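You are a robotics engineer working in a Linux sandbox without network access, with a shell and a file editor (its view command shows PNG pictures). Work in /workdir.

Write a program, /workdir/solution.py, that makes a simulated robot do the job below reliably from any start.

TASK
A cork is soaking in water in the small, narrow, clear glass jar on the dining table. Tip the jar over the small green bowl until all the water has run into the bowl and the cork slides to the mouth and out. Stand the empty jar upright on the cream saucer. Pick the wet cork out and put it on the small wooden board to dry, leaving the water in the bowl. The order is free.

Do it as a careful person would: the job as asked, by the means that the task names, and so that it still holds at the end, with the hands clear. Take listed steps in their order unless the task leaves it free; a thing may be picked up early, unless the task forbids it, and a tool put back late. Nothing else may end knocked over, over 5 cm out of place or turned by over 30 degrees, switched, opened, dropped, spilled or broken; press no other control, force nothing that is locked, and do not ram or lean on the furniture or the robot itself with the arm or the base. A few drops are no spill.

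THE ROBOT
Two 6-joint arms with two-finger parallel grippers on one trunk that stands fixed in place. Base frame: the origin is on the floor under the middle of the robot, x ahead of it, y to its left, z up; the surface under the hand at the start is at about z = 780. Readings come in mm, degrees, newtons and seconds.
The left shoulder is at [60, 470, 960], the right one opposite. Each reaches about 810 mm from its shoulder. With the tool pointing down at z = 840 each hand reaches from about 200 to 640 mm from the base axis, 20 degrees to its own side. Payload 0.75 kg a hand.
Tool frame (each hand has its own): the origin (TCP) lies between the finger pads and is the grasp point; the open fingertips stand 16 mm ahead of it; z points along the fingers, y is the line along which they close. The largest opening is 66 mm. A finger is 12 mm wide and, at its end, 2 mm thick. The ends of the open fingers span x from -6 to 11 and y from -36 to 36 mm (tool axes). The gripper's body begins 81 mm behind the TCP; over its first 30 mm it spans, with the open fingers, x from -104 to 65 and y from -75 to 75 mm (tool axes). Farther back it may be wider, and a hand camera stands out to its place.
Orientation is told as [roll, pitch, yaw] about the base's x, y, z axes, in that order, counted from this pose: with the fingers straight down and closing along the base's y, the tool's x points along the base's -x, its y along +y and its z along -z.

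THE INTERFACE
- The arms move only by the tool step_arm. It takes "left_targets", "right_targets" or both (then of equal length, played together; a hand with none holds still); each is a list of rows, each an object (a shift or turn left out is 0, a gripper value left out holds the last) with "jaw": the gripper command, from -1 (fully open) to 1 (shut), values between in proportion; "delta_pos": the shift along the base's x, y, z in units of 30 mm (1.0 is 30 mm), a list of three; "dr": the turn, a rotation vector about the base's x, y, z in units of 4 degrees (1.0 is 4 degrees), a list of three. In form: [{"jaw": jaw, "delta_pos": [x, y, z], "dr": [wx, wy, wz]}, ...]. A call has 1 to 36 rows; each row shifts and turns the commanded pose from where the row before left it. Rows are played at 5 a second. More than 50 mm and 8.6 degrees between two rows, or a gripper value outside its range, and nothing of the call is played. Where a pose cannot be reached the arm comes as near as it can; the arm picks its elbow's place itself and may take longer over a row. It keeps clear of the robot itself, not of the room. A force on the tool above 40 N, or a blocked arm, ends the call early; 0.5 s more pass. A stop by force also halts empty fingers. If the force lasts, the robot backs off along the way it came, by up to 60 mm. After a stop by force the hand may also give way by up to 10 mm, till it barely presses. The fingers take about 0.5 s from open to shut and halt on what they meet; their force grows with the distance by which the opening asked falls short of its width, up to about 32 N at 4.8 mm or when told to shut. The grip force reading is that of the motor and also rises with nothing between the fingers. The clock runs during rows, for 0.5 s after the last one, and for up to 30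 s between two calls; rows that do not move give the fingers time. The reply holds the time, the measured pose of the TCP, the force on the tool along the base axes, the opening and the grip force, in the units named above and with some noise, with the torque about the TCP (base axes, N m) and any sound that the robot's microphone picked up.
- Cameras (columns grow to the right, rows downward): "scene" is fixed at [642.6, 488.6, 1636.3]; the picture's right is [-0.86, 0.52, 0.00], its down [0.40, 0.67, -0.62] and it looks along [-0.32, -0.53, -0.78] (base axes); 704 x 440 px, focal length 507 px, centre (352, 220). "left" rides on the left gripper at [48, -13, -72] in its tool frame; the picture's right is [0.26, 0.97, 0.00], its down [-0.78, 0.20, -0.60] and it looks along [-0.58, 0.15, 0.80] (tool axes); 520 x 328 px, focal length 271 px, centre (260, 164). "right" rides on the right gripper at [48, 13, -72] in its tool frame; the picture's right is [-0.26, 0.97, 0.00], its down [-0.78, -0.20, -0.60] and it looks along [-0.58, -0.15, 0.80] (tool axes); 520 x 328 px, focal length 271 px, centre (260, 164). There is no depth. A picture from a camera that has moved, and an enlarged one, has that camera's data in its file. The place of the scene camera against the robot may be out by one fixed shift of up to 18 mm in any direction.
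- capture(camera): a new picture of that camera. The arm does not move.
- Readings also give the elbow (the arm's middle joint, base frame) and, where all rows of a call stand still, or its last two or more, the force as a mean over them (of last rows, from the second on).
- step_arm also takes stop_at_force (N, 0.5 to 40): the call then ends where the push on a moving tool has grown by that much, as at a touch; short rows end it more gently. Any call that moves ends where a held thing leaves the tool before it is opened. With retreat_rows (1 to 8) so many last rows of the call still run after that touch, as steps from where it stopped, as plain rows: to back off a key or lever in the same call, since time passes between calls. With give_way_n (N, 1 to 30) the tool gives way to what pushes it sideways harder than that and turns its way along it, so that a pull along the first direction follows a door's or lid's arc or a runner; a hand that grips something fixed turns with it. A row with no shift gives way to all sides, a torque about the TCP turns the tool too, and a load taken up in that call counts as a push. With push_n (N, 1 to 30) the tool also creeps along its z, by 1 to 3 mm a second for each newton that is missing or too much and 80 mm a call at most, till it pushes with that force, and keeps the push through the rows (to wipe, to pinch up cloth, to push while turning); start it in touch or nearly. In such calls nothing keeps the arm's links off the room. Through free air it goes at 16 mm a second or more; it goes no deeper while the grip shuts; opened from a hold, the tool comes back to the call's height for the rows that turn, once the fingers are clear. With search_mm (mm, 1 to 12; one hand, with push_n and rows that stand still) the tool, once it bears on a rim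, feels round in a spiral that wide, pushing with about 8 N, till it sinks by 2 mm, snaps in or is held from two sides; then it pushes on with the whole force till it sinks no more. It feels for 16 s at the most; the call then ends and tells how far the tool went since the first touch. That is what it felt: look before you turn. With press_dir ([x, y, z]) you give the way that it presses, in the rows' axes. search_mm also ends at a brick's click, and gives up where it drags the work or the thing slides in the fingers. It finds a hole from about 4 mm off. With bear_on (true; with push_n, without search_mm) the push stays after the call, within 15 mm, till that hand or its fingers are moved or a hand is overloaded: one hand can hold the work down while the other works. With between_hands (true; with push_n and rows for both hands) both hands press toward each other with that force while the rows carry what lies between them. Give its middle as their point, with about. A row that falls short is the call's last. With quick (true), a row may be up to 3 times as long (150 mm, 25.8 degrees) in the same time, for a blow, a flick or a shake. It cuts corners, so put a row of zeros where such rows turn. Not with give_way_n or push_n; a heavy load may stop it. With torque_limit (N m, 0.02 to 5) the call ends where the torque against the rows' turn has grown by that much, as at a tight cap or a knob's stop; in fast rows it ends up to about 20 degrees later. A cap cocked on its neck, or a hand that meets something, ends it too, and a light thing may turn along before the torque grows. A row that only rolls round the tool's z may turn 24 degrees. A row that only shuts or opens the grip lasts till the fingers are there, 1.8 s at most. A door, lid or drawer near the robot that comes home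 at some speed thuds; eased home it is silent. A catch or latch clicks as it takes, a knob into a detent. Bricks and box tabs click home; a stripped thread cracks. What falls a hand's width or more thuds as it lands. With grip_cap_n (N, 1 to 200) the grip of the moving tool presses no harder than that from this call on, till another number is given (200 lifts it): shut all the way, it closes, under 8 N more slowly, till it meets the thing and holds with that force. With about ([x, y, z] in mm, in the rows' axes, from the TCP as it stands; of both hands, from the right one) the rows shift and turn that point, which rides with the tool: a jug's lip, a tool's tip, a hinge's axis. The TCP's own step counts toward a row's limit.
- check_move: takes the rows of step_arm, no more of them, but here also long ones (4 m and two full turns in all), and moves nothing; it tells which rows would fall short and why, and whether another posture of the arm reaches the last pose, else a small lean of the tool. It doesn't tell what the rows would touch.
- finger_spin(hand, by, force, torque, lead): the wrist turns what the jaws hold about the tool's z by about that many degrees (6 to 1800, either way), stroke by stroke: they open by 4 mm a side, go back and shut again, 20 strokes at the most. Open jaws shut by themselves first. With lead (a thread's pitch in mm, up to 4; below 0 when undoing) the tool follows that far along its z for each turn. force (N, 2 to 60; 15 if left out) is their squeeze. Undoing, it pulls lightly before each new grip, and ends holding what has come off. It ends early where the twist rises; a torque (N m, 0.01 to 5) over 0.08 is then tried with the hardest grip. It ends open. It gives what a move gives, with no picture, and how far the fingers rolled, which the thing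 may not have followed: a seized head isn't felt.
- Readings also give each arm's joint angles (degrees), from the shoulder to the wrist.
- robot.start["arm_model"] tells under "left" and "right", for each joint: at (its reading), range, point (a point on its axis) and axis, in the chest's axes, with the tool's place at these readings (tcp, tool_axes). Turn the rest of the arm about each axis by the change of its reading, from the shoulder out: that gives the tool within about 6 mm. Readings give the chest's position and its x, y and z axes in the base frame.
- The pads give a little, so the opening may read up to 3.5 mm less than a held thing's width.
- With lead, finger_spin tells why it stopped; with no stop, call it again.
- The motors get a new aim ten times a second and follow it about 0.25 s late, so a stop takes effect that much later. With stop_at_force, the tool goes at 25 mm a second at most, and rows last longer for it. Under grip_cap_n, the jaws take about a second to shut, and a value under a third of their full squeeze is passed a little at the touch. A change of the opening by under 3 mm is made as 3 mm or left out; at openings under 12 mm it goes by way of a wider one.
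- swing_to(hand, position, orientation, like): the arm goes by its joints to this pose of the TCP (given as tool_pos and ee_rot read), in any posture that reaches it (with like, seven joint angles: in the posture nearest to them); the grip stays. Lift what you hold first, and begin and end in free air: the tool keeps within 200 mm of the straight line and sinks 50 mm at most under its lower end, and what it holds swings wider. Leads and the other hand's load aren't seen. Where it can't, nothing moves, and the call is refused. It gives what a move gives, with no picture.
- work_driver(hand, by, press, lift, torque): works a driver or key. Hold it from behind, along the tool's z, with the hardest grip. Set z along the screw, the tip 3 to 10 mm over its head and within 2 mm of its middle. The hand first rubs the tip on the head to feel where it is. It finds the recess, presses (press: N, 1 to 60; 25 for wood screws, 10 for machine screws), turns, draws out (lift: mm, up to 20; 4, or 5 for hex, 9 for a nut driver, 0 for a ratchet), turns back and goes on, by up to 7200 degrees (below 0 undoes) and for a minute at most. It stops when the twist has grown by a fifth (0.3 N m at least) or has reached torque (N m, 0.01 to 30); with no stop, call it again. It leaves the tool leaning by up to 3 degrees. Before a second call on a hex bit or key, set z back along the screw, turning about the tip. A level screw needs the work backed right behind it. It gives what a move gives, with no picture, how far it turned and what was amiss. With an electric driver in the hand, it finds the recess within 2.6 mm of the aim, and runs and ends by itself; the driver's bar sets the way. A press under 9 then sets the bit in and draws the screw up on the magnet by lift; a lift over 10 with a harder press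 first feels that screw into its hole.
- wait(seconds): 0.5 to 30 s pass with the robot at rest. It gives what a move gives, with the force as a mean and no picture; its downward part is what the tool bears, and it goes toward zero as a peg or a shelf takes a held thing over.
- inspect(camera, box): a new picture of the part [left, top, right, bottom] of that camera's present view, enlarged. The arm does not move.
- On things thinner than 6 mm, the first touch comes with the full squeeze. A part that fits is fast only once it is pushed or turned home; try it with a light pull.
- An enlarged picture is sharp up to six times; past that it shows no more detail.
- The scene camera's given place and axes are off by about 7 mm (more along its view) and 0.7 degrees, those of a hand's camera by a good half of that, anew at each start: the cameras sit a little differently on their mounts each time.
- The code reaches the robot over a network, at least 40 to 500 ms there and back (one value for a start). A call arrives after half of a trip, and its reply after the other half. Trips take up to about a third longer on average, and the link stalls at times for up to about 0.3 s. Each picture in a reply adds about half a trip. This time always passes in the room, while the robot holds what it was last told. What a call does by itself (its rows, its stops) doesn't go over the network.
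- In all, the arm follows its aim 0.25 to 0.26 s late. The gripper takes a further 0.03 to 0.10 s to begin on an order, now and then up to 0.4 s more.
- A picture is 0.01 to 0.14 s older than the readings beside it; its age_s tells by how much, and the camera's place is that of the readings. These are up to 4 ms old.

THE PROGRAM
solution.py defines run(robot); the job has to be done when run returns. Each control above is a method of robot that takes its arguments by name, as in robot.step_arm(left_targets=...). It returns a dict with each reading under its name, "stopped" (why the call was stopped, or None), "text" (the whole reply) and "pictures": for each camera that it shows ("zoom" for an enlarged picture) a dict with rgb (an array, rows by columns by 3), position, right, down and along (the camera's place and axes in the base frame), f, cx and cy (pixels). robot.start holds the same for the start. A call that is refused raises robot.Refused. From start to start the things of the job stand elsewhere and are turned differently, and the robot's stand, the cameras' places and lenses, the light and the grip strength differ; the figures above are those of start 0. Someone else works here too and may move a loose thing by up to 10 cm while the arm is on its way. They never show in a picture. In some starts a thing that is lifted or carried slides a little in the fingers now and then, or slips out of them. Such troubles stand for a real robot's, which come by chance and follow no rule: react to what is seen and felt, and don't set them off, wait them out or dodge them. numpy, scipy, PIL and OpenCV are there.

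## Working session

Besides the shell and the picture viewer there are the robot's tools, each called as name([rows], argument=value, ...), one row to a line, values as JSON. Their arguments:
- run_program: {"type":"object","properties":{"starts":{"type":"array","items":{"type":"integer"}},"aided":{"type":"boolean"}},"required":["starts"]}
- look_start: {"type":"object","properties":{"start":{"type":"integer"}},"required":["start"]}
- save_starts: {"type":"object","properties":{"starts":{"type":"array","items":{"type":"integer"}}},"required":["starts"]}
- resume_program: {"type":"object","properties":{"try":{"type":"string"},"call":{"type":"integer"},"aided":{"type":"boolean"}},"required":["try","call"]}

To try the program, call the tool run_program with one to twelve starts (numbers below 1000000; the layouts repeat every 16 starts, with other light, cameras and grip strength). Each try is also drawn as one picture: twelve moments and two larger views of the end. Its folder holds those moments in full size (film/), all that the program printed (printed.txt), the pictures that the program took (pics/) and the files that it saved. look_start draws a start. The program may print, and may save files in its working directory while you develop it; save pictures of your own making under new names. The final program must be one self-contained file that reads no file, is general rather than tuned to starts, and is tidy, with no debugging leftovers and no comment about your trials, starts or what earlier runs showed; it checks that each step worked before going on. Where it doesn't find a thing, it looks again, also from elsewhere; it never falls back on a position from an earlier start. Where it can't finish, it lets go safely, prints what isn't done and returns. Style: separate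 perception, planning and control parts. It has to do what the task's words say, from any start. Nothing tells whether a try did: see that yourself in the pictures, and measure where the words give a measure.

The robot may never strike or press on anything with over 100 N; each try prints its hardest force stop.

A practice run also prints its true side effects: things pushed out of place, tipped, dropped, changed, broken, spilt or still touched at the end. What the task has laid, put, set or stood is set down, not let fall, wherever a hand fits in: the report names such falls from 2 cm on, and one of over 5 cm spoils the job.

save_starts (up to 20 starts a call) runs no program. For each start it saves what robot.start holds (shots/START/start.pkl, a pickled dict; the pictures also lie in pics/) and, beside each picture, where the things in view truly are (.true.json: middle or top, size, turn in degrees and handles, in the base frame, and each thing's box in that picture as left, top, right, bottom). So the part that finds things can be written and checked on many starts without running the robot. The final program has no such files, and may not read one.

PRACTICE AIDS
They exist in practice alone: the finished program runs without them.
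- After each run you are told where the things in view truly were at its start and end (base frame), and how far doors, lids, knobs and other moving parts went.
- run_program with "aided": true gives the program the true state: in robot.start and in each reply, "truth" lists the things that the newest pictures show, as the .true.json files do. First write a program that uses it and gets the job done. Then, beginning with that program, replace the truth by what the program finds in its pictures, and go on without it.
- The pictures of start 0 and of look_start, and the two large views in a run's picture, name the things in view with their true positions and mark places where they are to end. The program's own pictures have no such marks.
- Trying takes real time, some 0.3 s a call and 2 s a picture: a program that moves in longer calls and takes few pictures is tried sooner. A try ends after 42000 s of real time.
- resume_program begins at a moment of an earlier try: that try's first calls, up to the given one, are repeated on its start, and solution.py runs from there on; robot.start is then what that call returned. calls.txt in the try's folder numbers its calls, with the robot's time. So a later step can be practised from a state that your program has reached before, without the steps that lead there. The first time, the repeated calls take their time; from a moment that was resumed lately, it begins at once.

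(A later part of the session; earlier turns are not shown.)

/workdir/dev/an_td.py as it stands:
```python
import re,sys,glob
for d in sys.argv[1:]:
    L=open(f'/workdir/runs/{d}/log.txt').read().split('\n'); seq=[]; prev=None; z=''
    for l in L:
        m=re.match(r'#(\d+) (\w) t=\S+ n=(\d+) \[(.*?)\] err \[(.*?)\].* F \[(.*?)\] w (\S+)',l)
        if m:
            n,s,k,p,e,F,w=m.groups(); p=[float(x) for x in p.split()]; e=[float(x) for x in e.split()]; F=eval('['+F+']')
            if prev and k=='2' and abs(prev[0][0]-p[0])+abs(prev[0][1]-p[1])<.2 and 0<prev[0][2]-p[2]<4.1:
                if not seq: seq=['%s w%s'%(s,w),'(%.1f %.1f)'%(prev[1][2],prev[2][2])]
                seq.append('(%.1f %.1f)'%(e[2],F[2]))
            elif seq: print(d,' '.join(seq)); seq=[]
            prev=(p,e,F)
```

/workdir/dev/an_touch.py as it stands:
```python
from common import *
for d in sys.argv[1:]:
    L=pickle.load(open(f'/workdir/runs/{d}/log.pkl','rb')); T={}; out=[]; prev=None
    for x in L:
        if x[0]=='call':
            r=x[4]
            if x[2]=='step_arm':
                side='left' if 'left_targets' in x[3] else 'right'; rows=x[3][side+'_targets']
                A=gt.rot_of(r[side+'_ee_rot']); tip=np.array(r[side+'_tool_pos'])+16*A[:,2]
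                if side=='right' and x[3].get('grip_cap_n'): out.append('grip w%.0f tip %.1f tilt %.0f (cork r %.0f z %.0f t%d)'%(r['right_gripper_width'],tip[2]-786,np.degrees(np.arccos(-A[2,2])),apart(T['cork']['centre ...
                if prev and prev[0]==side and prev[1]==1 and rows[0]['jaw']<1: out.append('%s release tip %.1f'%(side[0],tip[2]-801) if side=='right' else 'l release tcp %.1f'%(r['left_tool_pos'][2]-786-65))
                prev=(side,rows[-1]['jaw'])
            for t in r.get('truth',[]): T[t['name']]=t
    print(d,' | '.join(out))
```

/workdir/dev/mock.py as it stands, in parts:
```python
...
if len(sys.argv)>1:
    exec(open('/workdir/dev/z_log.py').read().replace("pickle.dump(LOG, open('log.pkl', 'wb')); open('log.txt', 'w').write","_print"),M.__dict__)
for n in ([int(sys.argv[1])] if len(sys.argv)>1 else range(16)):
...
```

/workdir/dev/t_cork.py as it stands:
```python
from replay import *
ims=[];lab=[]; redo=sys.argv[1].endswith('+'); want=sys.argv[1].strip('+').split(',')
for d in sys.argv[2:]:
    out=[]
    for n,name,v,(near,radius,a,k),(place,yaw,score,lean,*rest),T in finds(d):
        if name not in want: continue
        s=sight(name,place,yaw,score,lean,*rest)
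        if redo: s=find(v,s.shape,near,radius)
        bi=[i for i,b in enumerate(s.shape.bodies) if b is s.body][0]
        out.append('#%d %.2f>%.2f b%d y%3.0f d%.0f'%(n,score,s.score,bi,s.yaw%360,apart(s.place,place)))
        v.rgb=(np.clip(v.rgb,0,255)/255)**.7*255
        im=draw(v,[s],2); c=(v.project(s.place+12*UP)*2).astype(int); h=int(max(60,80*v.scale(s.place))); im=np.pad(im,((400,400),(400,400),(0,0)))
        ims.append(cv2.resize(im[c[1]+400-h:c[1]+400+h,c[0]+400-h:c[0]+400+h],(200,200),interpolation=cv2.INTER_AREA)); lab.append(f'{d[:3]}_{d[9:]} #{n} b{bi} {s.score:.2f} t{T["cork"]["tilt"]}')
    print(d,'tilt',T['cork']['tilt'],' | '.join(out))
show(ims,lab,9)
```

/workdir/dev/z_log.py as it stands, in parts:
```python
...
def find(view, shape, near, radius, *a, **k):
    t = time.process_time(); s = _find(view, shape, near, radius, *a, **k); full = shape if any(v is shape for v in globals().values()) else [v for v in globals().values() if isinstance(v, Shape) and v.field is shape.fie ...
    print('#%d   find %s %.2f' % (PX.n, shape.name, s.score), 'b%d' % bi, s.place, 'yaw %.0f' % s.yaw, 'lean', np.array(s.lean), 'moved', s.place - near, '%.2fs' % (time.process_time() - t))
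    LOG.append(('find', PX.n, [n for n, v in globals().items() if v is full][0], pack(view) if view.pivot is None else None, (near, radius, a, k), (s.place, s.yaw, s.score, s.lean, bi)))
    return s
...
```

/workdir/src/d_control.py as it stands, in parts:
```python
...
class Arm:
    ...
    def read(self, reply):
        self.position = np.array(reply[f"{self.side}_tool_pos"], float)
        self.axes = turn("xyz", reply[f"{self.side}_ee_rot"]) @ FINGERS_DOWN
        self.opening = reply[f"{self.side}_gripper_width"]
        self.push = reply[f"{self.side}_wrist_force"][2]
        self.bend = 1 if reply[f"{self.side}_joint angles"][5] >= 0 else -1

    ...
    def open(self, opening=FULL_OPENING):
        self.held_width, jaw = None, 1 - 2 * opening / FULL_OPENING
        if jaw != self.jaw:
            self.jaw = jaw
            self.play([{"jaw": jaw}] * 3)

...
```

```bash
cd /workdir; python - <<'EOF'
p='dev/z_log.py'; s=open(p).read()
s=s.replace("and v.field is shape.field and v.name == shape.name][0]","and v.field is shape.field and v.name == shape.name and v.least_score == shape.least_score and any(b is s.body for b in v.bodies)][-1]")
open(p,'w').write(s)
EOF
for s in 201 207 208; do echo == $s; awk '/find board/{c++} c>=2' runs/011_start$s/log.txt | grep -v Traceback | cut -c1-190 | head -75; done
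```

```text
== 201
#40   find board 0.12 b0 [734.   11.5 780.4] yaw 137 lean [0.5 0.1] moved [-46.4  54.1  -0.6] 0.19s
#41   find board 0.65 b0 [ 437.4 -264.   781. ] yaw 90 lean [0. 0.] moved [ -12.6 -264.     0. ] 1.43s
#42 r t=85.6 n=12 [ 371.8 -269.5  981. ] err [ 5.8 -1.7 10.2] dq [-0.4 -0.5 -1.3 -0.5  0.5  0.2] way +-+-++ F [13.6, 7.8, 0.9] w 65.9
#43   find board 0.80 b0 [ 416.6 -228.3  783.2] yaw 91 lean [-0.4  0.9] moved [-2.3 10.9  2.2] 0.22s
#44   find cork 0.14 b2 [ 434.  -173.4  801. ] yaw -2 lean [-0.  0.] moved [17.4 54.9  0. ] 0.80s
#45 r t=90.2 n=8 [463.4 -81.2 971. ] err [-3.5  1.5 -8.7] dq [0.3 0.8 0.2 0.1 0.3 0.2] way ++-+-- F [-14.9, -15.7, -3.8] w 65.9
#46   find bowl 0.61 b0 [506.  -27.8 781.7] yaw 126 lean [-0.  0.] moved [ 5.1 17.3  0.7] 0.14s
#47 r t=92.2 n=3 [487.5 -46.1 906.7] err [-2.5 -0.5 -1.2] dq [ 0.  -0.4  0.9  0.4 -0.4 -0.5] way ++---- F [-13.7, -16.2, -0.4] w 65.9
#48   find bowl 0.60 b0 [505.1 -29.  783.1] yaw 130 lean [-0.  0.] moved [-0.9 -1.2  1.4] 0.11s
#49   find cork 0.57 b2 [517.6  -3.2 786. ] yaw 95 lean [-0.  0.] moved [12.5 25.8  0. ] 0.90s
#50 r t=96.7 n=9 [521.  -25.5 902.3] err [-1.5  1.  -1.2] dq [ 0.2  0.8 -1.7 -0.   2.1  0. ] way -+-+-- F [-16.9, -15.9, 0.3] w 65.9
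#51   find cork 0.59 b0 [517.4   4.6 786. ] yaw 94 lean [-0. -0.] moved [-0.2  7.8  0. ] 0.64s
#52 jaw 40.0 0.0 [521.5, -23.3, 902.3]
#53 r t=100.4 n=3 [517.4   4.6 841.3] err [-0.5 -0.8 -0.2] dq [-0.1 -0.2  0.3  0.5 -0.1 -0.6] way ++---+ F [-10.7, -13.2, 3.2] w 40.0
#54   find cork 0.47 b0 [517.6  -1.6 786. ] yaw 91 lean [0. 0.] moved [ 0.2 -6.2  0. ] 0.29s
Trouble: the cork could not be kept in sight.
#55 r t=102.7 n=5 [501.5 -12.5 895.1] err [ 0.6  1.8 -4.6] dq [ 0.1  0.6 -0.1 -0.2 -0.6  0.2] way +-+-++ F [18.0, 19.0, -2.8] w 40.0
#56 r t=104.4 n=4 [502.1 -10.7 951. ] err [0.3 0.6 0.3] dq [-0.   0.2 -0.5  0.1  0.3 -0. ] way +---++ F [-1.3, -0.8, -8.3] w 40.0
#57 jaw 65.9 0.0 [503.7, -10.9, 952.1]
#58 r t=109.8 n=12 [ 373.6 -257.5  971. ] err [ 2.6 -4.   7.4] dq [-0.2 -1.7  0.8 -1.  -1.2  0.6] way --++++ F [12.9, 9.5, -0.3] w 65.9
#59   find board 0.81 b0 [ 417.4 -226.5  783.6] yaw 91 lean [-0.   0.6] moved [0.8 1.8 2.6] 0.24s
#60   find cork 0.13 b2 [ 430.1 -173.4  801. ] yaw -1 lean [ 0. -0.] moved [12.7 53.1 -0. ] 0.83s
#61 r t=114.2 n=8 [468.1 -65.6 971. ] err [-2.7  0.6 -8.6] dq [ 0.2  0.4  0.7  0.3 -0.4  0.3] way ++-+-- F [-14.2, -15.3, -2.1] w 65.9
#62   find bowl 0.64 b0 [506.5 -27.7 781. ] yaw 120 lean [0. 0.] moved [ 1.5  1.3 -0. ] 0.09s
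#63 r t=115.9 n=3 [488. -46. 906.] err [-1.4 -0.1 -1.2] dq [ 0.   0.   0.1  0.3  0.2 -0.3] way -+---- F [-15.9, -15.7, 0.1] w 65.9
#64   find bowl 0.58 b0 [505.2 -29.  782.8] yaw 129 lean [-0.  0.] moved [-1.3 -1.3  1.8] 0.14s
#65   find cork 0.59 b0 [521.4   1.2 786. ] yaw 83 lean [-0.  0.] moved [16.2 30.2  0. ] 0.66s
#66 r t=119.5 n=7 [520.4 -15.7 888.3] err [-1.2 -0.2 -1.1] dq [-0.1  0.3 -0.7  0.8  1.1 -0.8] way -+-+-- F [-17.9, -15.3, 1.2] w 65.9
#67   find cork 0.61 b2 [516.8  -1.1 786. ] yaw 100 lean [-0. -0.] moved [-4.6 -2.3  0. ] 0.47s
#68 jaw 40.0 0.1 [520.9, -15.2, 887.9]
#69 r t=123.3 n=4 [517.7  -4.7 855.4] err [-0.6 -0.4  0.4] dq [ 0.1 -0.1  0.  -0.5  0.2  0.2] way +++--- F [3.3, 2.2, 4.9] w 40.0
  File "solution.py", line 1162, in run
    try: _run(PX)
         ~~~~^^^^
  File "solution.py", line 1099, in run
    "put the cork on the board": left.pours > 0 and attempt(right.dry_cork, 7),
                                                    ~~~~~~~^^^^^^^^^^^^^^^^^^^
  File "solution.py", line 1085, in attempt
    step()
    ~~~~^^
  File "solution.py", line 1072, in dry_cork
    self.take(self.locate_cork())
    ~~~~~~~~~^^^^^^^^^^^^^^^^^^^^
  File "solution.py", line 1053, in take
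    closer = find(arm.view(), shape, cork.place, 40)
  File "solution.py", line 1136, in find
    t = time.process_time(); s = _find(view, shape, near, radius, *a, **k); full = shape if any(v is shape for v in globals().values()) else [v for v in globals().values() if isinstance(v, S
                                                                                                                                                                                              
IndexError: list index out of range

== 207
#40   find board 0.85 b0 [ 507.3 -329.3  780.6] yaw 94 lean [-1.4 -0.8] moved [-15.3   4.6  -0.4] 0.14s
#41   find cork 0.08 b2 [ 545.4 -370.4  801. ] yaw 0 lean [-0.  0.] moved [ 38.2 -41.2   0. ] 0.68s
#42 r t=76.3 n=7 [ 407.9 -166.7  971. ] err [ 0.6  0.8 -1.1] dq [-0.  -0.2  0.5  0.1 -0.9  0. ] way ++--+- F [-14.0, -11.8, -5.2] w 66.0
#43   find bowl 0.77 b0 [ 435.2 -134.6  775.3] yaw 34 lean [ 0. -0.] moved [-11.9  -2.   -5.7] 0.13s
#44 r t=78.3 n=3 [ 415.8 -151.9  900.3] err [-0.9  0.1  1. ] dq [ 0.   0.  -0.2  0.1  0.5 -0.1] way +++--- F [2.6, 1.8, 6.1] w 66.0
#45   find bowl 0.77 b0 [ 441.5 -137.2  776.5] yaw 15 lean [-0. -0.] moved [ 6.3 -2.6  1.2] 0.13s
#46   find cork 0.90 b2 [ 440.8 -158.6  786.1] yaw 191 lean [-0.  0.] moved [ -0.7 -21.4   0.1] 0.85s
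#47 r t=82.2 n=6 [ 418.6 -162.8  902.4] err [-1.2  0.8 -2. ] dq [ 0.4 -0.   0.5 -0.6 -0.6  0.2] way --+--+ F [13.4, 12.1, -3.0] w 66.0
#48   find cork 0.96 b0 [ 442.  -157.3  786.1] yaw 10 lean [-0.  0.] moved [1.2 1.3 0. ] 0.60s
#49 jaw 40.0 0.1 [417.4, -162.2, 900.7]
#50 r t=85.8 n=3 [ 442.  -157.3  841.4] err [-0.9 -2.   0.4] dq [-0.1 -0.3  0.4 -0.1  0.1 -0.1] way -+-+-- F [-15.4, -10.8, 1.8] w 40.0
#51   find cork 0.90 b0 [ 446.6 -159.2  786.3] yaw 11 lean [-0.  0.] moved [ 4.6 -1.9  0.2] 0.27s
#52 r t=87.2 n=1 [ 445.7 -155.8  838.8] err [ 0.6  0.1 -0.8] dq [ 0.   0.1 -0.1 -0.2 -0.1  0.6] way -+-++- F [-15.3, -11.5, 1.3] w 40.0
#53 r t=88.4 n=2 [ 445.7 -155.8  823.8] err [-0.   0.5  1.1] dq [-0.  -0.1 -0.1  0.3  0.2 -0.3] way -+++-- F [1.9, 2.4, 6.4] w 40.0
#54 r t=89.6 n=2 [ 445.7 -155.8  819.8] err [0.3 0.7 1.1] dq [-0.   0.  -0.3  0.3  0.2 -0.3] way -++--+ F [2.2, 2.7, 6.1] w 40.0
#55 r t=90.8 n=2 [ 445.7 -155.8  815.8] err [0.6 0.4 0.8] dq [-0.1  0.  -0.3  0.3  0.2 -0.4] way -++--+ F [2.7, 1.5, 4.9] w 40.0
      true cork [ 447. -152.  797.] tilt 87 yaw 100.0
#56 r t=92.0 n=2 [ 445.7 -155.8  811.8] err [0.9 0.5 1.5] dq [-0.1 -0.1 -0.2  0.3  0.1 -0.4] way -++--+ F [2.5, 1.7, 4.4] w 40.0
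      true bowl [ 445. -132.  811.] tilt 0 yaw -120.0
      true cork [ 429. -143.  801.] tilt 76 yaw -94.0
#57 r t=93.2 n=2 [ 445.7 -155.8  807.8] err [0.8 1.6 2.3] dq [-0.  -0.2 -0.   0.3 -0.2 -0.6] way +++--+ F [3.3, 3.6, 5.7] w 39.7
      true bowl [ 437. -134.  811.] tilt 0 yaw -117.0
      true cork [ 424. -145.  798.] tilt 84 yaw -84.0
#58 jaw 24.5 12.8 [446.2, -155.5, 806.9]
      true cork [ 425. -144.  875.] tilt 84 yaw -84.0
#59 r t=97.2 n=5 [ 446.2 -155.5  886. ] err [ 1.   1.3 -2.7] dq [ 0.   0.5 -0.3  0.1 -0.2 -0.3] way +---++ F [-0.2, -0.3, -8.7] w 23.9
      true cork [ 419. -337.  878.] tilt 84 yaw -82.0
#60 r t=100.4 n=12 [ 438.6 -343.   881. ] err [1.6 0.2 5.7] dq [-0.3 -0.4 -0.7  0.6  0.9 -0.7] way --+--- F [16.4, 5.8, -2.4] w 23.9
#61   find board 0.68 b0 [ 517.5 -329.3  781.1] yaw 93 lean [-0.9 -2.6] moved [10.3 -0.   0.1] 0.28s
      true cork [ 496. -323.  873.] tilt 85 yaw -83.0
#62 r t=102.4 n=3 [ 517.5 -329.3  883.7] err [-0.9  0.7 -2. ] dq [ 0.1 -0.1  0.6  0.1 -0.7  0. ] way -+--+- F [-17.8, -4.8, -0.9] w 23.9
      true cork [ 493. -325.  831.] tilt 84 yaw -73.0
#63 r t=104.2 n=5 [ 517.5 -329.3  839.6] err [-1.9 -0.3 -0.2] dq [ 0.  -0.   0.1  0.1  0.4 -0. ] way -++--- F [4.1, 0.9, 6.0] w 22.6
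      true cork [ 493. -325.  826.] tilt 84 yaw -73.0
#64 r t=105.5 n=2 [ 517.5 -329.3  835.6] err [-1.5 -0.6 -0.4] dq [-0.   0.1 -0.1  0.1  0.6 -0.1] way -++--- F [3.2, 0.5, 5.7] w 22.6
      true cork [ 493. -325.  823.] tilt 84 yaw -73.0
#65 r t=106.6 n=2 [ 517.5 -329.3  831.6] err [-1.2 -0.7  0.1] dq [-0.1  0.1 -0.2  0.1  0.7 -0.1] way -++--- F [3.1, 2.7, 5.0] w 22.6
      true cork [ 493. -325.  819.] tilt 84 yaw -73.0
#66 r t=107.8 n=2 [ 517.5 -329.3  827.6] err [-1.1 -0.8  0.1] dq [-0.1  0.1 -0.2  0.1  0.7 -0.1] way -++--- F [3.8, 1.3, 4.8] w 22.6
      true cork [ 494. -325.  815.] tilt 84 yaw -73.0
#67 r t=109.0 n=2 [ 517.5 -329.3  823.6] err [-0.9 -0.7  0.4] dq [-0.1  0.1 -0.3  0.1  0.8 -0.1] way -++--+ F [3.4, 1.4, 5.7] w 22.6
      true cork [ 494. -325.  813.] tilt 86 yaw -80.0
#68 r t=110.2 n=2 [ 517.5 -329.3  819.6] err [-0.5 -0.6  3. ] dq [-0.1 -0.1 -0.4  0.1  1.1  0. ] way -++--+ F [1.4, -0.4, 9.3] w 22.3
#69 r t=111.2 n=1 [ 517.5 -329.3  822.6] err [-0.4 -1.   0.4] dq [-0.1  0.1 -0.2 -0.1  0.6 -0. ] way --+--+ F [10.4, 2.7, -5.2] w 22.3
      true cork [ 494. -326.  812.] tilt 90 yaw -97.0
#70 jaw 40.3 0.1 [517.0, -330.7, 822.9]
#71 r t=114.4 n=5 [ 517.2 -330.7  882.9] err [ 0.5 -0.1 -2.9] dq [-0.1  0.6 -0.5  0.1  0.3 -0.1] way ----++ F [-2.1, 0.1, -8.9] w 40.3
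#72 r t=116.2 n=5 [ 517.7 -330.8  951. ] err [ 1.  -0.9  0.3] dq [-0.   0.  -0.1 -0.2 -0.1  0.4] way ----++ F [-1.8, -0.3, -8.9] w 40.3
#73 jaw 66.0 0.0 [519.5, -331.4, 954.5]
#74 r t=119.0 n=2 [ 467.8 -344.6  971. ] err [ 1.2 -0.7  3.7] dq [-0.1 -0.  -0.7 -0.1  0.6  0.1] way +-++-- F [18.8, 5.0, 3.2] w 66.0
#75   find board 0.85 b0 [ 510.1 -329.3  780.2] yaw 94 lean [-1.3 -1.5] moved [-7.5 -0.  -0.8] 0.24s
#76   find cork 0.85 b0 [ 480.7 -323.   801.1] yaw -3 lean [-0. -0.] moved [-29.3   6.3   0.1] 0.61s
#77 r t=121.4 n=2 [ 469.  -345.3  991. ] err [ 0.2  0.3 -0.8] dq [ 0.   0.1 -0.1  0.   0.   0. ] way +--++- F [-0.1, -0.6, -8.2] w 66.0
#78 r t=123.0 n=4 [ 412.  -395.2 1041. ] err [0.6 0.7 4.2] dq [-0.  -0.2 -0.5  0.2  0.3 -0.1] way --+++- F [16.2, 3.1, 4.1] w 66.0
Done: pour the water and the cork into the bowl.
Done: stand the jar on the saucer.
Done: clear the left hand.
Done: put the cork on the board.
Done: clear the right hand.
== 208
#42   find board 0.67 b0 [ 464.1 -290.7  791. ] yaw 6 lean [0.7 2. ] moved [-12.1 -31.1  10. ] 0.25s
#43   find cork 0.43 b0 [ 410.6 -242.7  801. ] yaw 275 lean [ 0. -0.] moved [-53.4  48.    0. ] 0.69s
#44 r t=84.6 n=7 [ 373.6 -105.6  971. ] err [ 2.3  1.8 -3.8] dq [-0.   0.8 -0.6 -0.1 -0.1  0.2] way ++--+- F [-12.3, -14.7, -4.9] w 66.1
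#45   find bowl 0.67 b0 [411.2 -76.5 781.4] yaw 3 lean [-0. -0.] moved [  3.8 -10.4   0.4] 0.07s
#46 r t=86.7 n=3 [393.9 -95.9 906.4] err [-3.  -0.4  1.1] dq [ 0.3 -0.5  0.7 -0.1 -0.2 -0.1] way -+++-- F [1.5, 3.2, 6.5] w 66.1
#47   find bowl 0.77 b0 [406.8 -74.4 780.8] yaw -5 lean [-0.   0.1] moved [-4.4  2.2 -0.7] 0.13s
#48   find cork 0.97 b0 [417.7 -71.6 786. ] yaw 344 lean [-0.  0.] moved [10.9  2.8  0. ] 0.87s
#49 r t=92.3 n=12 [401.4 -66.9 888.3] err [ 0.6 -1.2 -1.4] dq [ 0.3 -0.7  1.5 -1.1 -1.6  0.7] way ++-+++ F [-13.5, -16.5, -1.9] w 66.1
#50   find cork 0.97 b0 [418.6 -70.2 786.1] yaw 341 lean [0. 0.] moved [0.9 1.3 0. ] 0.56s
#51 jaw 39.9 0.2 [401.8, -67.2, 886.8]
#52 r t=96.1 n=2 [418.6 -70.2 841.4] err [-1.4 -1.4 -1.4] dq [ 0.1 -0.   0.4 -0.2  0.1 -0.3] way -+-+-+ F [-13.2, -14.3, 1.6] w 39.9
#53   find cork 1.00 b0 [412.3 -69.  786.2] yaw 162 lean [-0. -0.] moved [-6.3  1.2  0.2] 0.30s
#54 r t=97.9 n=1 [410.9 -70.4 837. ] err [ 2.5 -1.2 -2.1] dq [-0.3  0.8 -1.1 -0.1  0.9 -0.1] way +-++-+ F [15.8, 17.9, -3.3] w 39.9
#55 r t=99.1 n=1 [410.9 -70.4 831.9] err [-1.8  0.4 -0.6] dq [ 0.2 -0.2  0.4  0.  -0.3  0.3] way +-++-+ F [17.0, 18.4, -3.2] w 39.9
#56 r t=100.2 n=1 [410.9 -70.4 823.7] err [-1.3  1.2  0.7] dq [ 0.1 -0.4  0.6  0.2 -0.7  0.1] way -+++-- F [-2.9, -2.7, 3.7] w 39.9
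#57 r t=101.5 n=2 [410.9 -70.4 819.7] err [0.1 2.3 4.3] dq [ 0.1 -0.7  0.4  0.2 -0.6  0.1] way -+---- F [-5.1, -6.3, 3.0] w 39.9
#58 r t=102.9 n=2 [410.9 -70.4 815.7] err [1.  3.1 6.1] dq [ 0.1 -0.8  0.3  0.2 -0.7  0. ] way -+---- F [-2.1, -0.9, 5.1] w 39.9
#59 r t=104.1 n=1 [410.9 -70.4 821.8] err [ 0.3  2.1 -0.2] dq [ 0.1 -0.3  0.6  0.2 -1.2  0.1] way -+--+- F [-2.4, -2.9, -0.6] w 39.9
#60 jaw 29.0 0.1 [411.2, -69.0, 821.6]
#61 r t=106.7 n=2 [410.9 -70.4 817.8] err [0.5 1.5 3.8] dq [ 0.  -0.6  0.3  0.1 -0.4  0.1] way -+---- F [-8.5, -9.9, 2.3] w 29.0
#62 r t=108.0 n=1 [410.9 -70.4 821.6] err [0.7 1.8 0.3] dq [ 0.  -0.2  0.3  0.1 -0.8  0.1] way -+--+- F [-5.9, -7.0, 0.4] w 29.0
#63 jaw 0.0 17.0 [411.6, -68.9, 822.0]
Trouble: the right hand missed its grip.
#64 jaw 39.9 0.0 [410.8, -68.0, 821.9]
#65 r t=114.0 n=5 [410.6 -68.6 881.9] err [ 0.9  2.7 -0.5] dq [ 0.   0.   0.1  0.2 -0.9 -0.1] way ----+- F [-0.3, -0.7, -8.6] w 39.9
#66 r t=116.0 n=5 [411.5 -65.9 951. ] err [-0.4  0.3  0.6] dq [ 0.1 -0.  -0.1  0.   0.1 -0. ] way ----++ F [-0.5, -0.1, -8.0] w 39.9
#67 jaw 66.1 0.0 [411.3, -65.6, 953.9]
#68 r t=121.1 n=9 [ 416.6 -311.8  971. ] err [1.2 1.3 8.6] dq [-0.6  0.  -1.7  1.3  1.9 -0.6] way --+--- F [14.1, 6.7, 0.6] w 66.1
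#69   find board 0.70 b0 [ 475.9 -288.2  785.8] yaw 6 lean [1.7 1.2] moved [11.8  2.4  4.8] 0.24s
#70   find cork 0.34 b0 [ 410.6 -276.4  801. ] yaw 95 lean [-0. -0.] moved [-65.3  11.9   0. ] 0.74s
#71 r t=125.4 n=8 [ 372.5 -113.5  971. ] err [ 0.2  0.4 -1.8] dq [ 0.1  0.2  0.  -0.1 -0.1  0.3] way ++--+- F [-11.1, -14.8, -5.2] w 66.1
#72   find bowl 0.68 b0 [412.1 -76.5 779.6] yaw 29 lean [ 0. -0.] moved [ 5.3 -2.1 -1.4] 0.13s
#73 r t=127.4 n=3 [394.7 -95.8 904.6] err [-3.3 -1.6 -2. ] dq [ 0.2 -0.2  0.8 -0.1 -0.1 -0.3] way -+-+-- F [-10.6, -12.0, -0.3] w 66.1
#74   find bowl 0.78 b0 [406.3 -74.2 780.3] yaw -4 lean [-0.   0.1] moved [-5.8  2.2  0.7] 0.07s
#75   find cork 0.94 b0 [416.3 -72.8 786. ] yaw 344 lean [-0.  0.] moved [10.   1.4  0. ] 0.89s
#76 r t=132.4 n=12 [400.  -68.  888.3] err [ 2.5 -0.1 -1.3] dq [ 0.2 -0.4  1.  -1.1 -1.6  0.4] way ++-+++ F [-13.2, -16.3, -1.7] w 66.1
#77   find cork 0.96 b0 [417.4 -70.1 786.1] yaw 161 lean [0. 0.] moved [1.2 2.7 0. ] 0.53s
#78 jaw 40.9 0.1 [402.3, -67.1, 886.8]
#79 r t=136.8 n=2 [417.4 -70.1 841.4] err [-0.7 -1.5  1.1] dq [ 0.  -0.4  0.5 -0.1 -0.1 -0. ] way -+-+-+ F [-14.8, -16.4, 0.1] w 40.9
#80   find cork 0.98 b0 [413.6 -69.3 786.2] yaw 342 lean [-0. -0.] moved [-3.9  0.8  0.2] 0.23s
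#81 r t=138.6 n=1 [411.7 -70.5 839.5] err [ 0.9 -0.1 -0.8] dq [-0.1  0.4 -0.6 -0.   0.5  0.4] way +-++-- F [15.0, 16.1, -2.1] w 40.9
#82 r t=139.9 n=2 [411.7 -70.5 823.7] err [-0.6 -1.  -0.3] dq [-0.1 -0.3  0.5  0.1 -0.3  0. ] way ++++-- F [3.5, 3.6, 5.4] w 40.9
#83 r t=141.2 n=2 [411.7 -70.5 819.7] err [-0.7 -0.1 -0.1] dq [ 0.  -0.   0.   0.1  0.1 -0.1] way ++---- F [-12.2, -14.7, 3.5] w 40.9
#84 r t=142.6 n=2 [411.7 -70.5 815.7] err [-0.2  1.1  0.4] dq [ 0.1 -0.  -0.   0.1 -0.1 -0. ] way +++--- F [1.0, 0.7, 3.7] w 40.9
#85 r t=143.9 n=2 [411.7 -70.5 811.7] err [-0.8  0.4  0.2] dq [ 0.1  0.  -0.1  0.1  0.2 -0. ] way +++--- F [2.8, 1.8, 5.3] w 40.9
#86 r t=145.3 n=2 [411.7 -70.5 807.7] err [-1.   0.4  0.5] dq [ 0.1 -0.1  0.1  0.1  0.1 -0. ] way +++--- F [2.2, 2.8, 5.7] w 40.9
      true cork [410. -72. 797.] tilt 90 yaw 63.0
#87 jaw 21.7 13.0 [410.3, -70.5, 807.4]
      true cork [408. -70. 872.] tilt 90 yaw 67.0
#88 r t=149.3 n=5 [410.3 -70.5 886. ] err [-0.7  2.5 -3.4] dq [ 0.2  0.7 -0.6  0.   0.1  0.2] way +---+- F [0.2, -0.4, -8.5] w 21.7
      true cork [ 409. -267.  876.] tilt 91 yaw 58.0
#89 r t=152.9 n=13 [ 409.4 -266.5  881. ] err [ 0.6 -1.1  6.5] dq [-0.4 -0.9  0.   0.6  0.3 -0.8] way --+--- F [7.5, 4.9, -3.6] w 21.7
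#90   find board 0.68 b0 [ 470.9 -280.   785.6] yaw 98 lean [0.5 2.3] moved [-5.   8.3  4.6] 0.19s
      true cork [ 471. -278.  871.] tilt 91 yaw 56.0
#91 r t=155.0 n=3 [ 470.9 -280.   884.5] err [ 0.1  1.7 -1.6] dq [ 0.1  0.1  0.2  0.2 -0.5  0.2] way -+--+- F [-14.4, -5.8, 0.4] w 21.7
      true cork [ 468. -281.  829.] tilt 91 yaw 58.0
#92 r t=156.9 n=5 [ 470.9 -280.   840.2] err [-2.3 -0.7  1. ] dq [-0.  -0.2  0.2  0.1  0.5  0. ] way -++--- F [2.7, 2.7, 5.6] w 21.7
      true cork [ 469. -282.  825.] tilt 91 yaw 56.0
#93 r t=158.3 n=2 [ 470.9 -280.   836.2] err [-1.4 -1.8  0.4] dq [-0.  -0.  -0.1 -0.3  0.7  0.1] way -+---- F [-11.9, -6.1, 3.6] w 21.7
      true cork [ 469. -282.  821.] tilt 92 yaw 55.0
#94 r t=159.6 n=2 [ 470.9 -280.   832.2] err [-1.3 -1.9  1.2] dq [-0.1 -0.2  0.2 -0.3  0.4  0.1] way -+++-- F [2.1, 0.8, 5.9] w 21.7
      true cork [ 469. -282.  817.] tilt 92 yaw 55.0
#95 r t=161.0 n=2 [ 470.9 -280.   828.2] err [-1.8 -2.2  0.4] dq [-0.1 -0.3  0.4 -0.3  0.2  0.2] way -+++-- F [0.6, 0.6, 5.4] w 21.7
      true cork [ 470. -282.  812.] tilt 90 yaw 66.0
#96 r t=162.3 n=2 [ 470.9 -280.   824.2] err [-1.1 -1.1  0.3] dq [-0.1 -0.1  0.1 -0.   0.3 -0.1] way -+-+-- F [-12.5, -4.1, 4.2] w 21.7
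#97 r t=164.2 n=2 [ 470.9 -280.   820.2] err [-0.2 -0.8  3.5] dq [-0.  -0.3 -0.2 -0.1  0.7 -0.1] way -+-+-- F [-15.0, -5.9, 7.3] w 21.7
#98 r t=165.5 n=2 [ 470.9 -280.   816.2] err [ 0.  -0.8  4.8] dq [-0.1 -0.5 -0.1 -0.1  0.7 -0.1] way -+++-- F [-2.3, 0.1, 10.5] w 21.3
#99 r t=166.7 n=1 [ 470.9 -280.   821. ] err [-0.2 -0.9  0. ] dq [-0.1 -0.   0.  -0.   0.1 -0.2] way -+++-+ F [3.2, 2.2, 5.8] w 21.3
      true cork [ 471. -284.  813.] tilt 90 yaw 65.0
#100 jaw 40.2 0.1 [469.9, -281.2, 820.2]
#101 r t=170.2 n=5 [ 470.2 -281.   880.2] err [-0.5  0.1 -1.5] dq [ 0.1  0.2  0.  -0.1  0.   0. ] way ---+++ F [-0.8, -0.2, -9.1] w 40.2
#102 r t=172.1 n=5 [ 469.7 -280.9  951. ] err [0.2 0.2 1.5] dq [ 0.  -0.1 -0.2 -0.1  0.2  0.1] way ---+++ F [-0.3, 0.7, -8.5] w 40.2
#103 jaw 66.1 0.0 [470.5, -281.1, 953.4]
#104 r t=176.2 n=8 [ 423.7 -301.8  971. ] err [ 1.  -1.1  1.9] dq [-0.5  0.4 -1.   0.7  1.2 -0.4] way --++-- F [16.5, 8.0, 1.0] w 66.1
#105   find board 0.68 b0 [ 477.7 -289.9  787.4] yaw 6 lean [0.6 1.2] moved [ 6.8 -9.9  6.4] 0.20s
```

```bash
cd /workdir/dev; python t_cork.py CORK_IN_BOWL,CORK_ON_CLOTH $(ls ../runs | grep ^011) | cut -c1-250; python an_td.py $(ls ../runs | grep ^011) | sort -k2,3 -s; python an_touch.py $(ls ../runs | grep ^011)
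```

```text
011_start200 tilt 91 #48 0.92>0.92 b2 y  1 d0 | #50 0.93>0.93 b2 y  5 d0
011_start201 tilt 128 #49 0.57>0.57 b2 y 95 d0 | #51 0.59>0.59 b0 y 94 d0 | #54 0.47>0.47 b0 y 91 d0 | #65 0.59>0.59 b0 y 83 d0 | #67 0.61>0.61 b2 y100 d0
011_start202 tilt 90 #46 0.90>0.90 b2 y176 d0 | #48 0.90>0.90 b2 y349 d0
011_start203 tilt 90 #46 0.95>0.95 b2 y156 d0 | #48 0.85>0.85 b0 y136 d0 | #51 0.79>0.79 b0 y316 d0
011_start204 tilt 90 #48 0.92>0.92 b0 y185 d0 | #50 0.90>0.90 b2 y  3 d0
011_start205 tilt 90 #47 0.88>0.88 b2 y330 d0 | #49 0.89>0.89 b2 y340 d0
011_start206 tilt 180 #47 0.94>0.94 b1 y  6 d0 | #49 0.91>0.91 b1 y360 d0 | #52 0.91>0.91 b1 y  5 d0
011_start207 tilt 90 #46 0.90>0.90 b2 y191 d0 | #48 0.96>0.96 b0 y 10 d0 | #51 0.90>0.90 b0 y 11 d0
011_start208 tilt 90 #48 0.97>0.97 b0 y344 d0 | #50 0.97>0.97 b0 y341 d0 | #53 1.00>1.00 b0 y162 d0 | #75 0.94>0.94 b0 y344 d0 | #77 0.96>0.96 b0 y161 d0 | #80 0.98>0.98 b0 y342 d0
011_start209 tilt 90 #46 0.82>0.82 b2 y195 d0 | #48 0.93>0.93 b2 y 14 d0
011_start210 tilt 90 #47 0.96>0.96 b2 y287 d0 | #49 0.96>0.96 b2 y126 d0
011_start211 tilt 90 #50 0.84>0.84 b2 y 79 d0 | #52 0.92>0.92 b0 y 73 d0 | #55 0.89>0.89 b0 y 76 d0
011_start208 l w46.5 (0.4 4.2) (-1.8 5.0) (-0.4 4.7) (-0.6 4.9) (-0.9 5.2) (-1.3 5.8) (-0.7 5.4) (1.9 7.8)
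011_start200 l w46.7 (-1.6 5.9) (-1.2 5.6) (-0.5 6.0) (-1.2 6.1) (0.5 6.8) (3.9 9.8)
011_start201 l w46.8 (0.3 6.7) (1.4 6.5) (0.6 7.0) (0.3 6.0) (0.4 5.9) (2.8 9.3) (6.2 12.3)
011_start202 l w46.8 (0.2 5.1) (0.9 4.2) (0.5 5.0) (0.3 4.9) (-0.8 5.2) (3.0 7.1)
011_start205 l w46.8 (-0.8 5.5) (-1.4 5.0) (-0.1 3.3) (-0.7 5.5) (1.3 7.8) (4.7 10.5)
011_start206 l w46.8 (-0.7 4.2) (-0.1 4.5) (0.5 4.8) (0.2 4.6) (0.1 5.2) (1.2 6.5) (4.7 9.7)
011_start207 l w46.8 (-0.6 3.3) (0.3 4.7) (0.0 4.9) (-0.2 4.3) (-0.3 4.0) (3.8 7.4)
011_start210 l w46.8 (-1.9 5.1) (-1.5 4.2) (-2.1 3.3) (0.1 4.2) (0.8 5.5) (3.8 9.6)
011_start211 l w46.8 (0.5 5.4) (0.9 5.9) (0.9 5.5) (1.0 6.0) (1.1 5.4) (1.1 6.9) (1.6 6.6) (5.0 9.3)
011_start204 l w47.0 (-1.3 5.1) (-1.7 5.9) (-0.8 5.5) (-1.1 5.9) (0.7 7.1) (4.5 10.6)
011_start203 l w47.1 (-0.0 6.2) (-0.2 5.6) (0.1 6.7) (-0.1 4.6) (0.2 6.7) (0.3 6.2) (2.5 9.3)
011_start209 l w47.1 (-0.8 6.7) (-1.1 6.0) (-0.1 7.9) (-0.9 6.0) (0.3 7.7) (3.9 12.5)
011_start211 r w21.4 (0.8 6.4) (1.5 4.2) (-0.1 5.6) (1.9 4.0) (4.4 5.7) (3.7 5.2) (5.8 13.1)
011_start203 r w21.6 (-1.9 6.0) (-0.7 3.8) (0.1 5.1) (1.2 5.0) (1.5 5.2) (3.8 11.0)
011_start208 r w21.7 (1.0 5.6) (0.4 3.6) (1.2 5.9) (0.4 5.4) (0.3 4.2) (3.5 7.3) (4.8 10.5)
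011_start206 r w22.0 (0.5 5.5) (0.9 5.9) (0.4 5.3) (1.0 4.9) (0.6 5.1) (3.2 9.0)
011_start207 r w22.6 (-0.2 6.0) (-0.4 5.7) (0.1 5.0) (0.1 4.8) (0.4 5.7) (3.0 9.3)
011_start208 r w29.0 (-0.2 -0.6) (3.8 2.3)
011_start203 r w39.9 (0.2 4.5) (0.3 5.7) (0.4 4.9) (1.1 4.7) (0.6 4.8)
011_start208 r w39.9 (0.7 3.7) (4.3 3.0) (6.1 5.1)
011_start206 r w40.0 (-0.3 4.9) (0.4 3.5) (1.2 2.6) (-0.5 4.9) (0.3 3.9)
011_start207 r w40.0 (1.1 6.4) (1.1 6.1) (0.8 4.9) (1.5 4.4) (2.3 5.7)
011_start211 r w40.2 (0.5 5.6) (0.5 5.5) (-1.3 4.1) (-0.2 4.9) (0.7 5.6)
011_start208 r w40.9 (-0.3 5.4) (-0.1 3.5) (0.4 3.7) (0.2 5.3) (0.5 5.7)
011_start200 l release tcp 6.7
011_start201 l release tcp 5.4
011_start202 l release tcp -0.8
011_start203 l release tcp 0.7 | grip w22 tip 2.8 tilt 15 (cork r 6 z 796 t90) | r release tip 5.0
011_start204 l release tcp 4.4
011_start205 l release tcp 4.4
011_start206 l release tcp 9.4 | grip w22 tip 5.6 tilt 0 (cork r 16 z 805 t180) | r release tip 6.8
011_start207 l release tcp 2.7 | grip w24 tip 4.9 tilt 0 (cork r 19 z 801 t76) | r release tip 5.9
011_start208 l release tcp -6.2 | grip w0 tip 20.0 tilt 1 (cork r 9 z 797 t90) | r release tip 4.9 | grip w22 tip 5.4 tilt 0 (cork r 9 z 797 t90) | r release tip 3.2
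011_start209 l release tcp 3.0
011_start210 l release tcp 1.9
011_start211 l release tcp 2.0 | grip w21 tip 3.8 tilt 3 (cork r 8 z 799 t90) | r release tip 3.9
```

View /workdir/dev/m0.png

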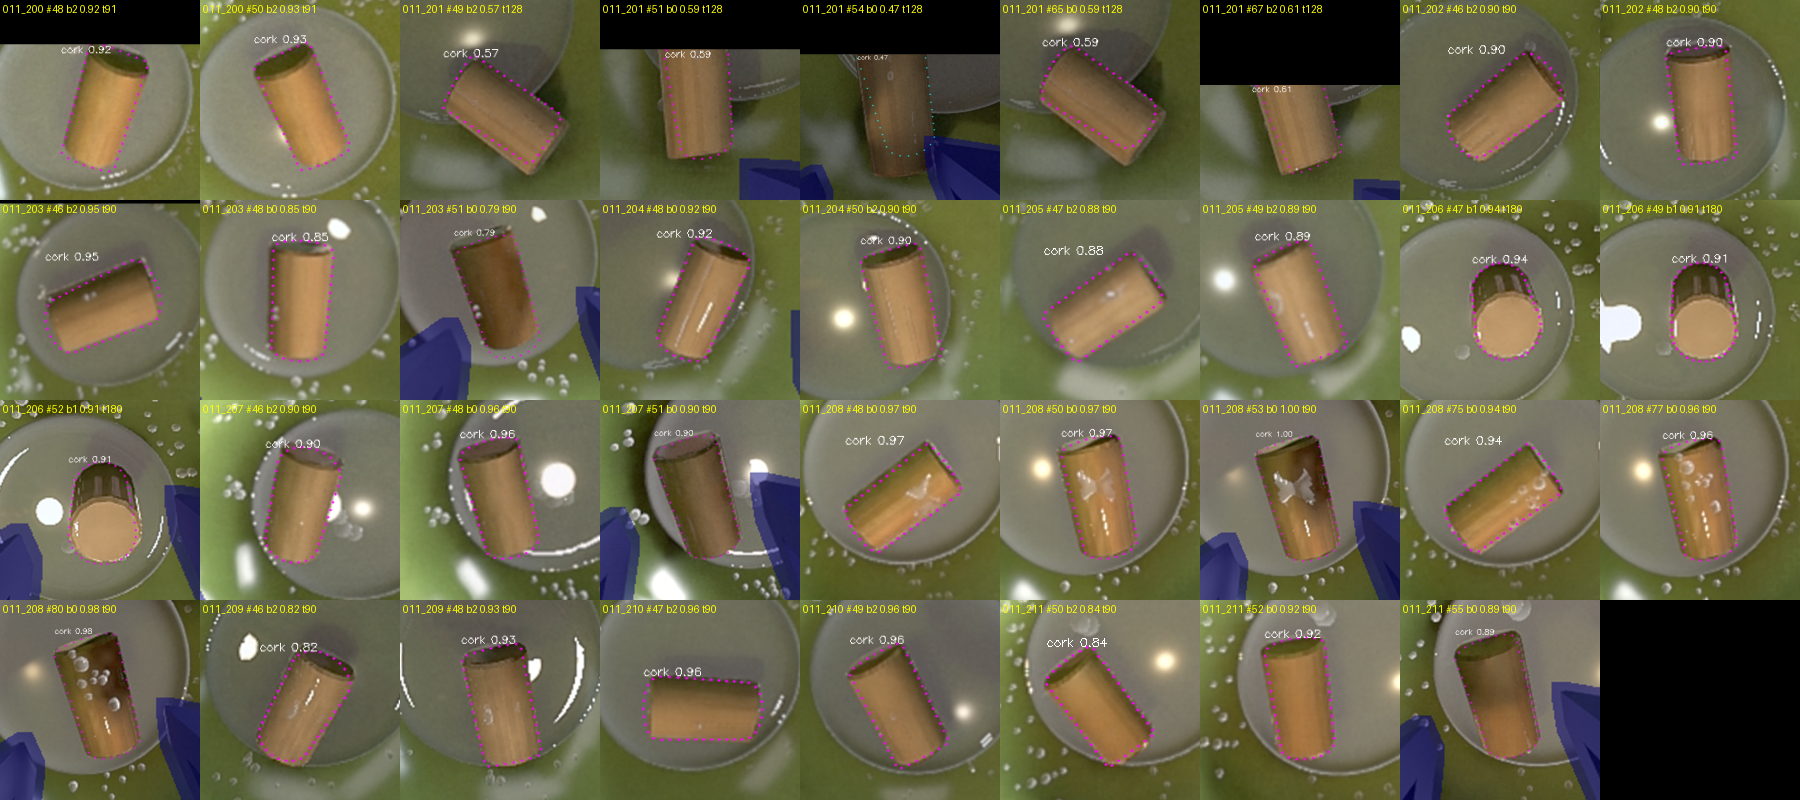

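```bash
cd /workdir; head -12 runs/011_start201/log.txt | cut -c1-200; grep -B6 -A3 "^#40 " runs/011_start201/log.txt | cut -c1-200; grep -h "^#0 " runs/01[01]_*/log.txt | grep -E "board|bread" | awk '{print $3,$4,$5,$6,$7,$8,$9}' | paste - - ; cat dev/t_scene.py; grep "true cork\|true bowl" runs/011_start207/log.txt | head -20
```

```text
      true glass jar [420.0, 120.0, 828.0]
      true bowl [504.0, -34.0, 812.0]
      true saucer [420.0, 280.0, 789.0]
      true cork [420.0, 120.0, 810.0]
      true wooden board [420.0, -230.0, 791.0]
#0   find bowl 0.61 b0 [517.3 -68.1 781. ] yaw 16 lean [0. 0.] moved [ 67.3 -68.1  -0. ] 0.92s
#0   find saucer 1.00 b0 [432.7 251.7 781. ] yaw 1 lean [0. 0.] moved [-17.3 251.7   0. ] 0.26s
#0   find board 0.49 b0 [799.  -67.4 781. ] yaw 22 lean [0. 0.] moved [349.  -67.4  -0. ] 1.92s
#0   find bread bowl 0.96 b0 [773.1 -13.  781.1] yaw 1 lean [0. 0.] moved [323.1 -13.    0.1] 0.11s
#1 r t=7.9 n=13 [ 412.  -395.1 1041. ] err [-1.4 -1.4  0.4] dq [-0.8  0.5 -0.6  1.1  1.4 -0.5] way -+-+-- F [-12.9, -1.1, -6.2] w 65.9
#3 l t=13.0 n=1 [516.4 -66.8 996. ] err [-0.6  0.4 -3.9] dq [-0.1  0.2 -0.1  1.  -0.4 -0.3] way +-+-++ F [17.4, -25.4, 2.8] w 65.9
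#4   find bowl 0.72 b0 [498.7 -43.3 787.4] yaw -7 lean [ 0. -0.] moved [-18.5  24.8   6.4] 0.12s
#35 l t=70.3 n=4 [385.8 276.5 951. ] err [-1.9  0.1 -0.6] dq [ 0.  -0.3  0.2  0.7  0.4 -0.9] way +--++- F [0.2, 0.2, -10.6] w 65.9
#36   find saucer 0.99 b0 [419.6 272.8 786.3] yaw 0 lean [1.4 0.1] moved [ 0.7 -0.   5.3] 0.04s
#36   find jar 0.94 b0 [415.6 272.2 792.3] yaw -1 lean [1.7 1.8] moved [-3.4 -0.5  2.5] 0.11s
#37 l t=72.3 n=3 [383.9 276.6 996. ] err [-0.8 -1.3 -0.5] dq [ 0.1 -0.   0.1  0.   0.4  0.1] way +--+-- F [3.9, 0.9, -9.9] w 65.9
#38 l t=74.4 n=6 [ 490.3  378.6 1046. ] err [-0.7 -1.6 -4.2] dq [0.2 0.3 0.3 0.  0.2 0. ] way -+-+-- F [-12.5, 6.7, -5.2] w 65.9
#39 r t=79.0 n=14 [ 658.3 -115.   971. ] err [-4.1  4.4 -8.2] dq [ 0.4 -0.2  1.7  0.6 -1.3 -0.7] way ++---- F [-24.8, -15.5, -3.6] w 65.9
#40   find board 0.12 b0 [734.   11.5 780.4] yaw 137 lean [0.5 0.1] moved [-46.4  54.1  -0.6] 0.19s
#41   find board 0.65 b0 [ 437.4 -264.   781. ] yaw 90 lean [0. 0.] moved [ -12.6 -264.     0. ] 1.43s
#42 r t=85.6 n=12 [ 371.8 -269.5  981. ] err [ 5.8 -1.7 10.2] dq [-0.4 -0.5 -1.3 -0.5  0.5  0.2] way +-+-++ F [13.6, 7.8, 0.9] w 65.9
#43   find board 0.80 b0 [ 416.6 -228.3  783.2] yaw 91 lean [-0.4  0.9] moved [-2.3 10.9  2.2] 0.22s
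board 0.71 b0 [ 423.6 -238.4 781.	bread bowl 0.97 b0 [757.8 18.9 781.
board 0.79 b0 [ 468.1 -236. 781.	bread bowl 0.81 b0 [796.1 14.7 781.
board 0.71 b0 [ 477.9 -251.2 781.	bread bowl 0.96 b0 [811.7 -2.8 781.
board 0.54 b0 [ 446.6 -296.1 781.	bread bowl 0.89 b0 [786.9 -41.1 781.1]
board 0.80 b0 [ 401.1 -260.8 781.	bread bowl 0.89 b0 [741.7 5. 781.
board 0.61 b0 [ 455.6 -328.7 781.	bread bowl 0.92 b0 [790. -81.9 781.
board 0.80 b0 [ 453.7 -316. 781.	bread bowl 0.82 b0 [790.9 -62.8 781.
board 0.78 b0 [ 435.3 -205.5 780.9]	bread bowl 0.96 b0 [767. 57.6 781.
board 0.75 b0 [ 459.7 -292.8 781.	bread bowl 0.88 b0 [800.9 -41. 781.
board 0.77 b0 [ 469.1 -342.5 781.	bread bowl 0.98 b0 [805.2 -82.2 781.1]
board 0.62 b0 [ 464.2 -351.9 781.	bread bowl 0.89 b0 [798.8 -96.9 781.
board 0.74 b0 [ 464.7 -313.1 781.	bread bowl 0.88 b0 [797.8 -62.6 781.
board 0.56 b0 [ 482.1 -283.6 781.	bread bowl 0.80 b0 [810.2 -35.9 781.
board 0.49 b0 [799. -67.4 781. ]	bread bowl 0.96 b0 [773.1 -13. 781.1]
board 0.71 b0 [ 474.3 -279.5 781.	bread bowl 0.93 b0 [810.1 -25.8 781.
board 0.64 b0 [ 456.7 -286.6 781.	bread bowl 0.95 b0 [794.5 -35.4 781.
board 0.55 b0 [ 483.7 -308.3 781.	bread bowl 0.97 b0 [822.6 -47.6 781.
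board 0.63 b0 [ 470.7 -312.8 781.	bread bowl 0.89 b0 [807.9 -68.1 781.
board 0.62 b0 [ 469. -339.2 781.	bread bowl 0.93 b0 [804.2 -90.4 781.
board 0.76 b0 [ 527.9 -329.6 781.	bread bowl 0.96 b0 [867.2 -60.4 781.
board 0.64 b0 [ 478.8 -269. 781.	bread bowl 0.80 b0 [814.3 -8.1 781.
board 0.61 b0 [ 393.4 -219.8 781.	bread bowl 0.94 b0 [722.2 32.9 781.
board 0.62 b0 [ 491. -236. 781.]	bread bowl 0.96 b0 [826.3 10.6 781.
board 0.49 b0 [ 464.8 -223.5 781.	bread bowl 0.49 b0 [784.7 3.6 781.
from common import *
from multiprocessing import Pool
def one(n):
    st=pickle.load(open(f'/workdir/shots/{n}/start.pkl','rb')); T={t['name']:at_height(t['centre'],781) for t in json.load(open(f'/workdir/shots/{n}/pics/000_scene.true.json'))['things']}
    T['bread']=T['saucer']+[334,-254,0]
    v=View.of(st['pictures']['scene'],white_balance(st['pictures']['scene'])); row=[]; SS=[]
    for sh,k in((BOWL,'bowl'),(SAUCER,'saucer'),(BOARD,'wooden board'),(BREAD_BOWL,'bread')):
        t=time.process_time(); s=find(v,sh,WORK_AREA,WORK_RADIUS); t=time.process_time()-t; SS.append(s)
        m=v.cover(s.points()); f=v.free&~(cv2.dilate(m.astype(np.uint8),np.ones((9,9)))>0)
        s2=find(replace(v,free=f),sh,WORK_AREA,WORK_RADIUS)
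        row.append([*(s.place-T[k])[:2],s.score,s2.score,t])
    return n,np.array(row),v.position,draw(v,SS)
if __name__=='__main__':
    R=Pool(os.cpu_count()).map(one,list(range(16))+list(range(100,140))); A=np.array([r[1] for r in R]); np.set_printoptions(precision=2)
    for k,nm in enumerate(['bowl','saucer','board','bread']):
        rel=A[:,k,:2]-A[:,0,:2]; print(nm,'abs err max',np.linalg.norm(A[:,k,:2],axis=1).max().round(),'rel to bowl mean',rel.mean(0),'max',np.linalg.norm(rel,axis=1).max().round(),'scores',np.sort(A[:,k,2])[:5],'false',np.sort(A[:,k,3])[-4:],'cpu %.1f'%A[:,k,4].mean())
    P=np.array([r[2] for r in R]); print(P[np.argsort(P[:,1])][::4].round().tolist())
    idx=list(np.argsort(A[:,2,2])[:3])+list(np.argsort(A[:,3,2])[:2])+list(np.argsort(A[:,0,2])[:1])
    mont([R[i][3] for i in idx],3,'m0.png',.8,[R[i][0] for i in idx])
      true bowl [446.0, -130.0, 811.0]
      true cork [520.  20. 812.] tilt 34 yaw -91.0
      true cork [520.  20. 812.] tilt 37 yaw -69.0
      true cork [518.  20. 834.] tilt 37 yaw -75.0
      true cork [443.   2. 866.] tilt 37 yaw -88.0
      true cork [ 491. -130.  908.] tilt 114 yaw 26.0
      true cork [ 447. -151.  798.] tilt 90 yaw 96.0
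      true cork [ 447. -152.  797.] tilt 87 yaw 100.0
      true bowl [ 445. -132.  811.] tilt 0 yaw -120.0
      true cork [ 429. -143.  801.] tilt 76 yaw -94.0
      true bowl [ 437. -134.  811.] tilt 0 yaw -117.0
      true cork [ 424. -145.  798.] tilt 84 yaw -84.0
      true cork [ 425. -144.  875.] tilt 84 yaw -84.0
      true cork [ 419. -337.  878.] tilt 84 yaw -82.0
      true cork [ 496. -323.  873.] tilt 85 yaw -83.0
      true cork [ 493. -325.  831.] tilt 84 yaw -73.0
      true cork [ 493. -325.  826.] tilt 84 yaw -73.0
      true cork [ 493. -325.  823.] tilt 84 yaw -73.0
      true cork [ 493. -325.  819.] tilt 84 yaw -73.0
      true cork [ 494. -325.  815.] tilt 84 yaw -73.0
```

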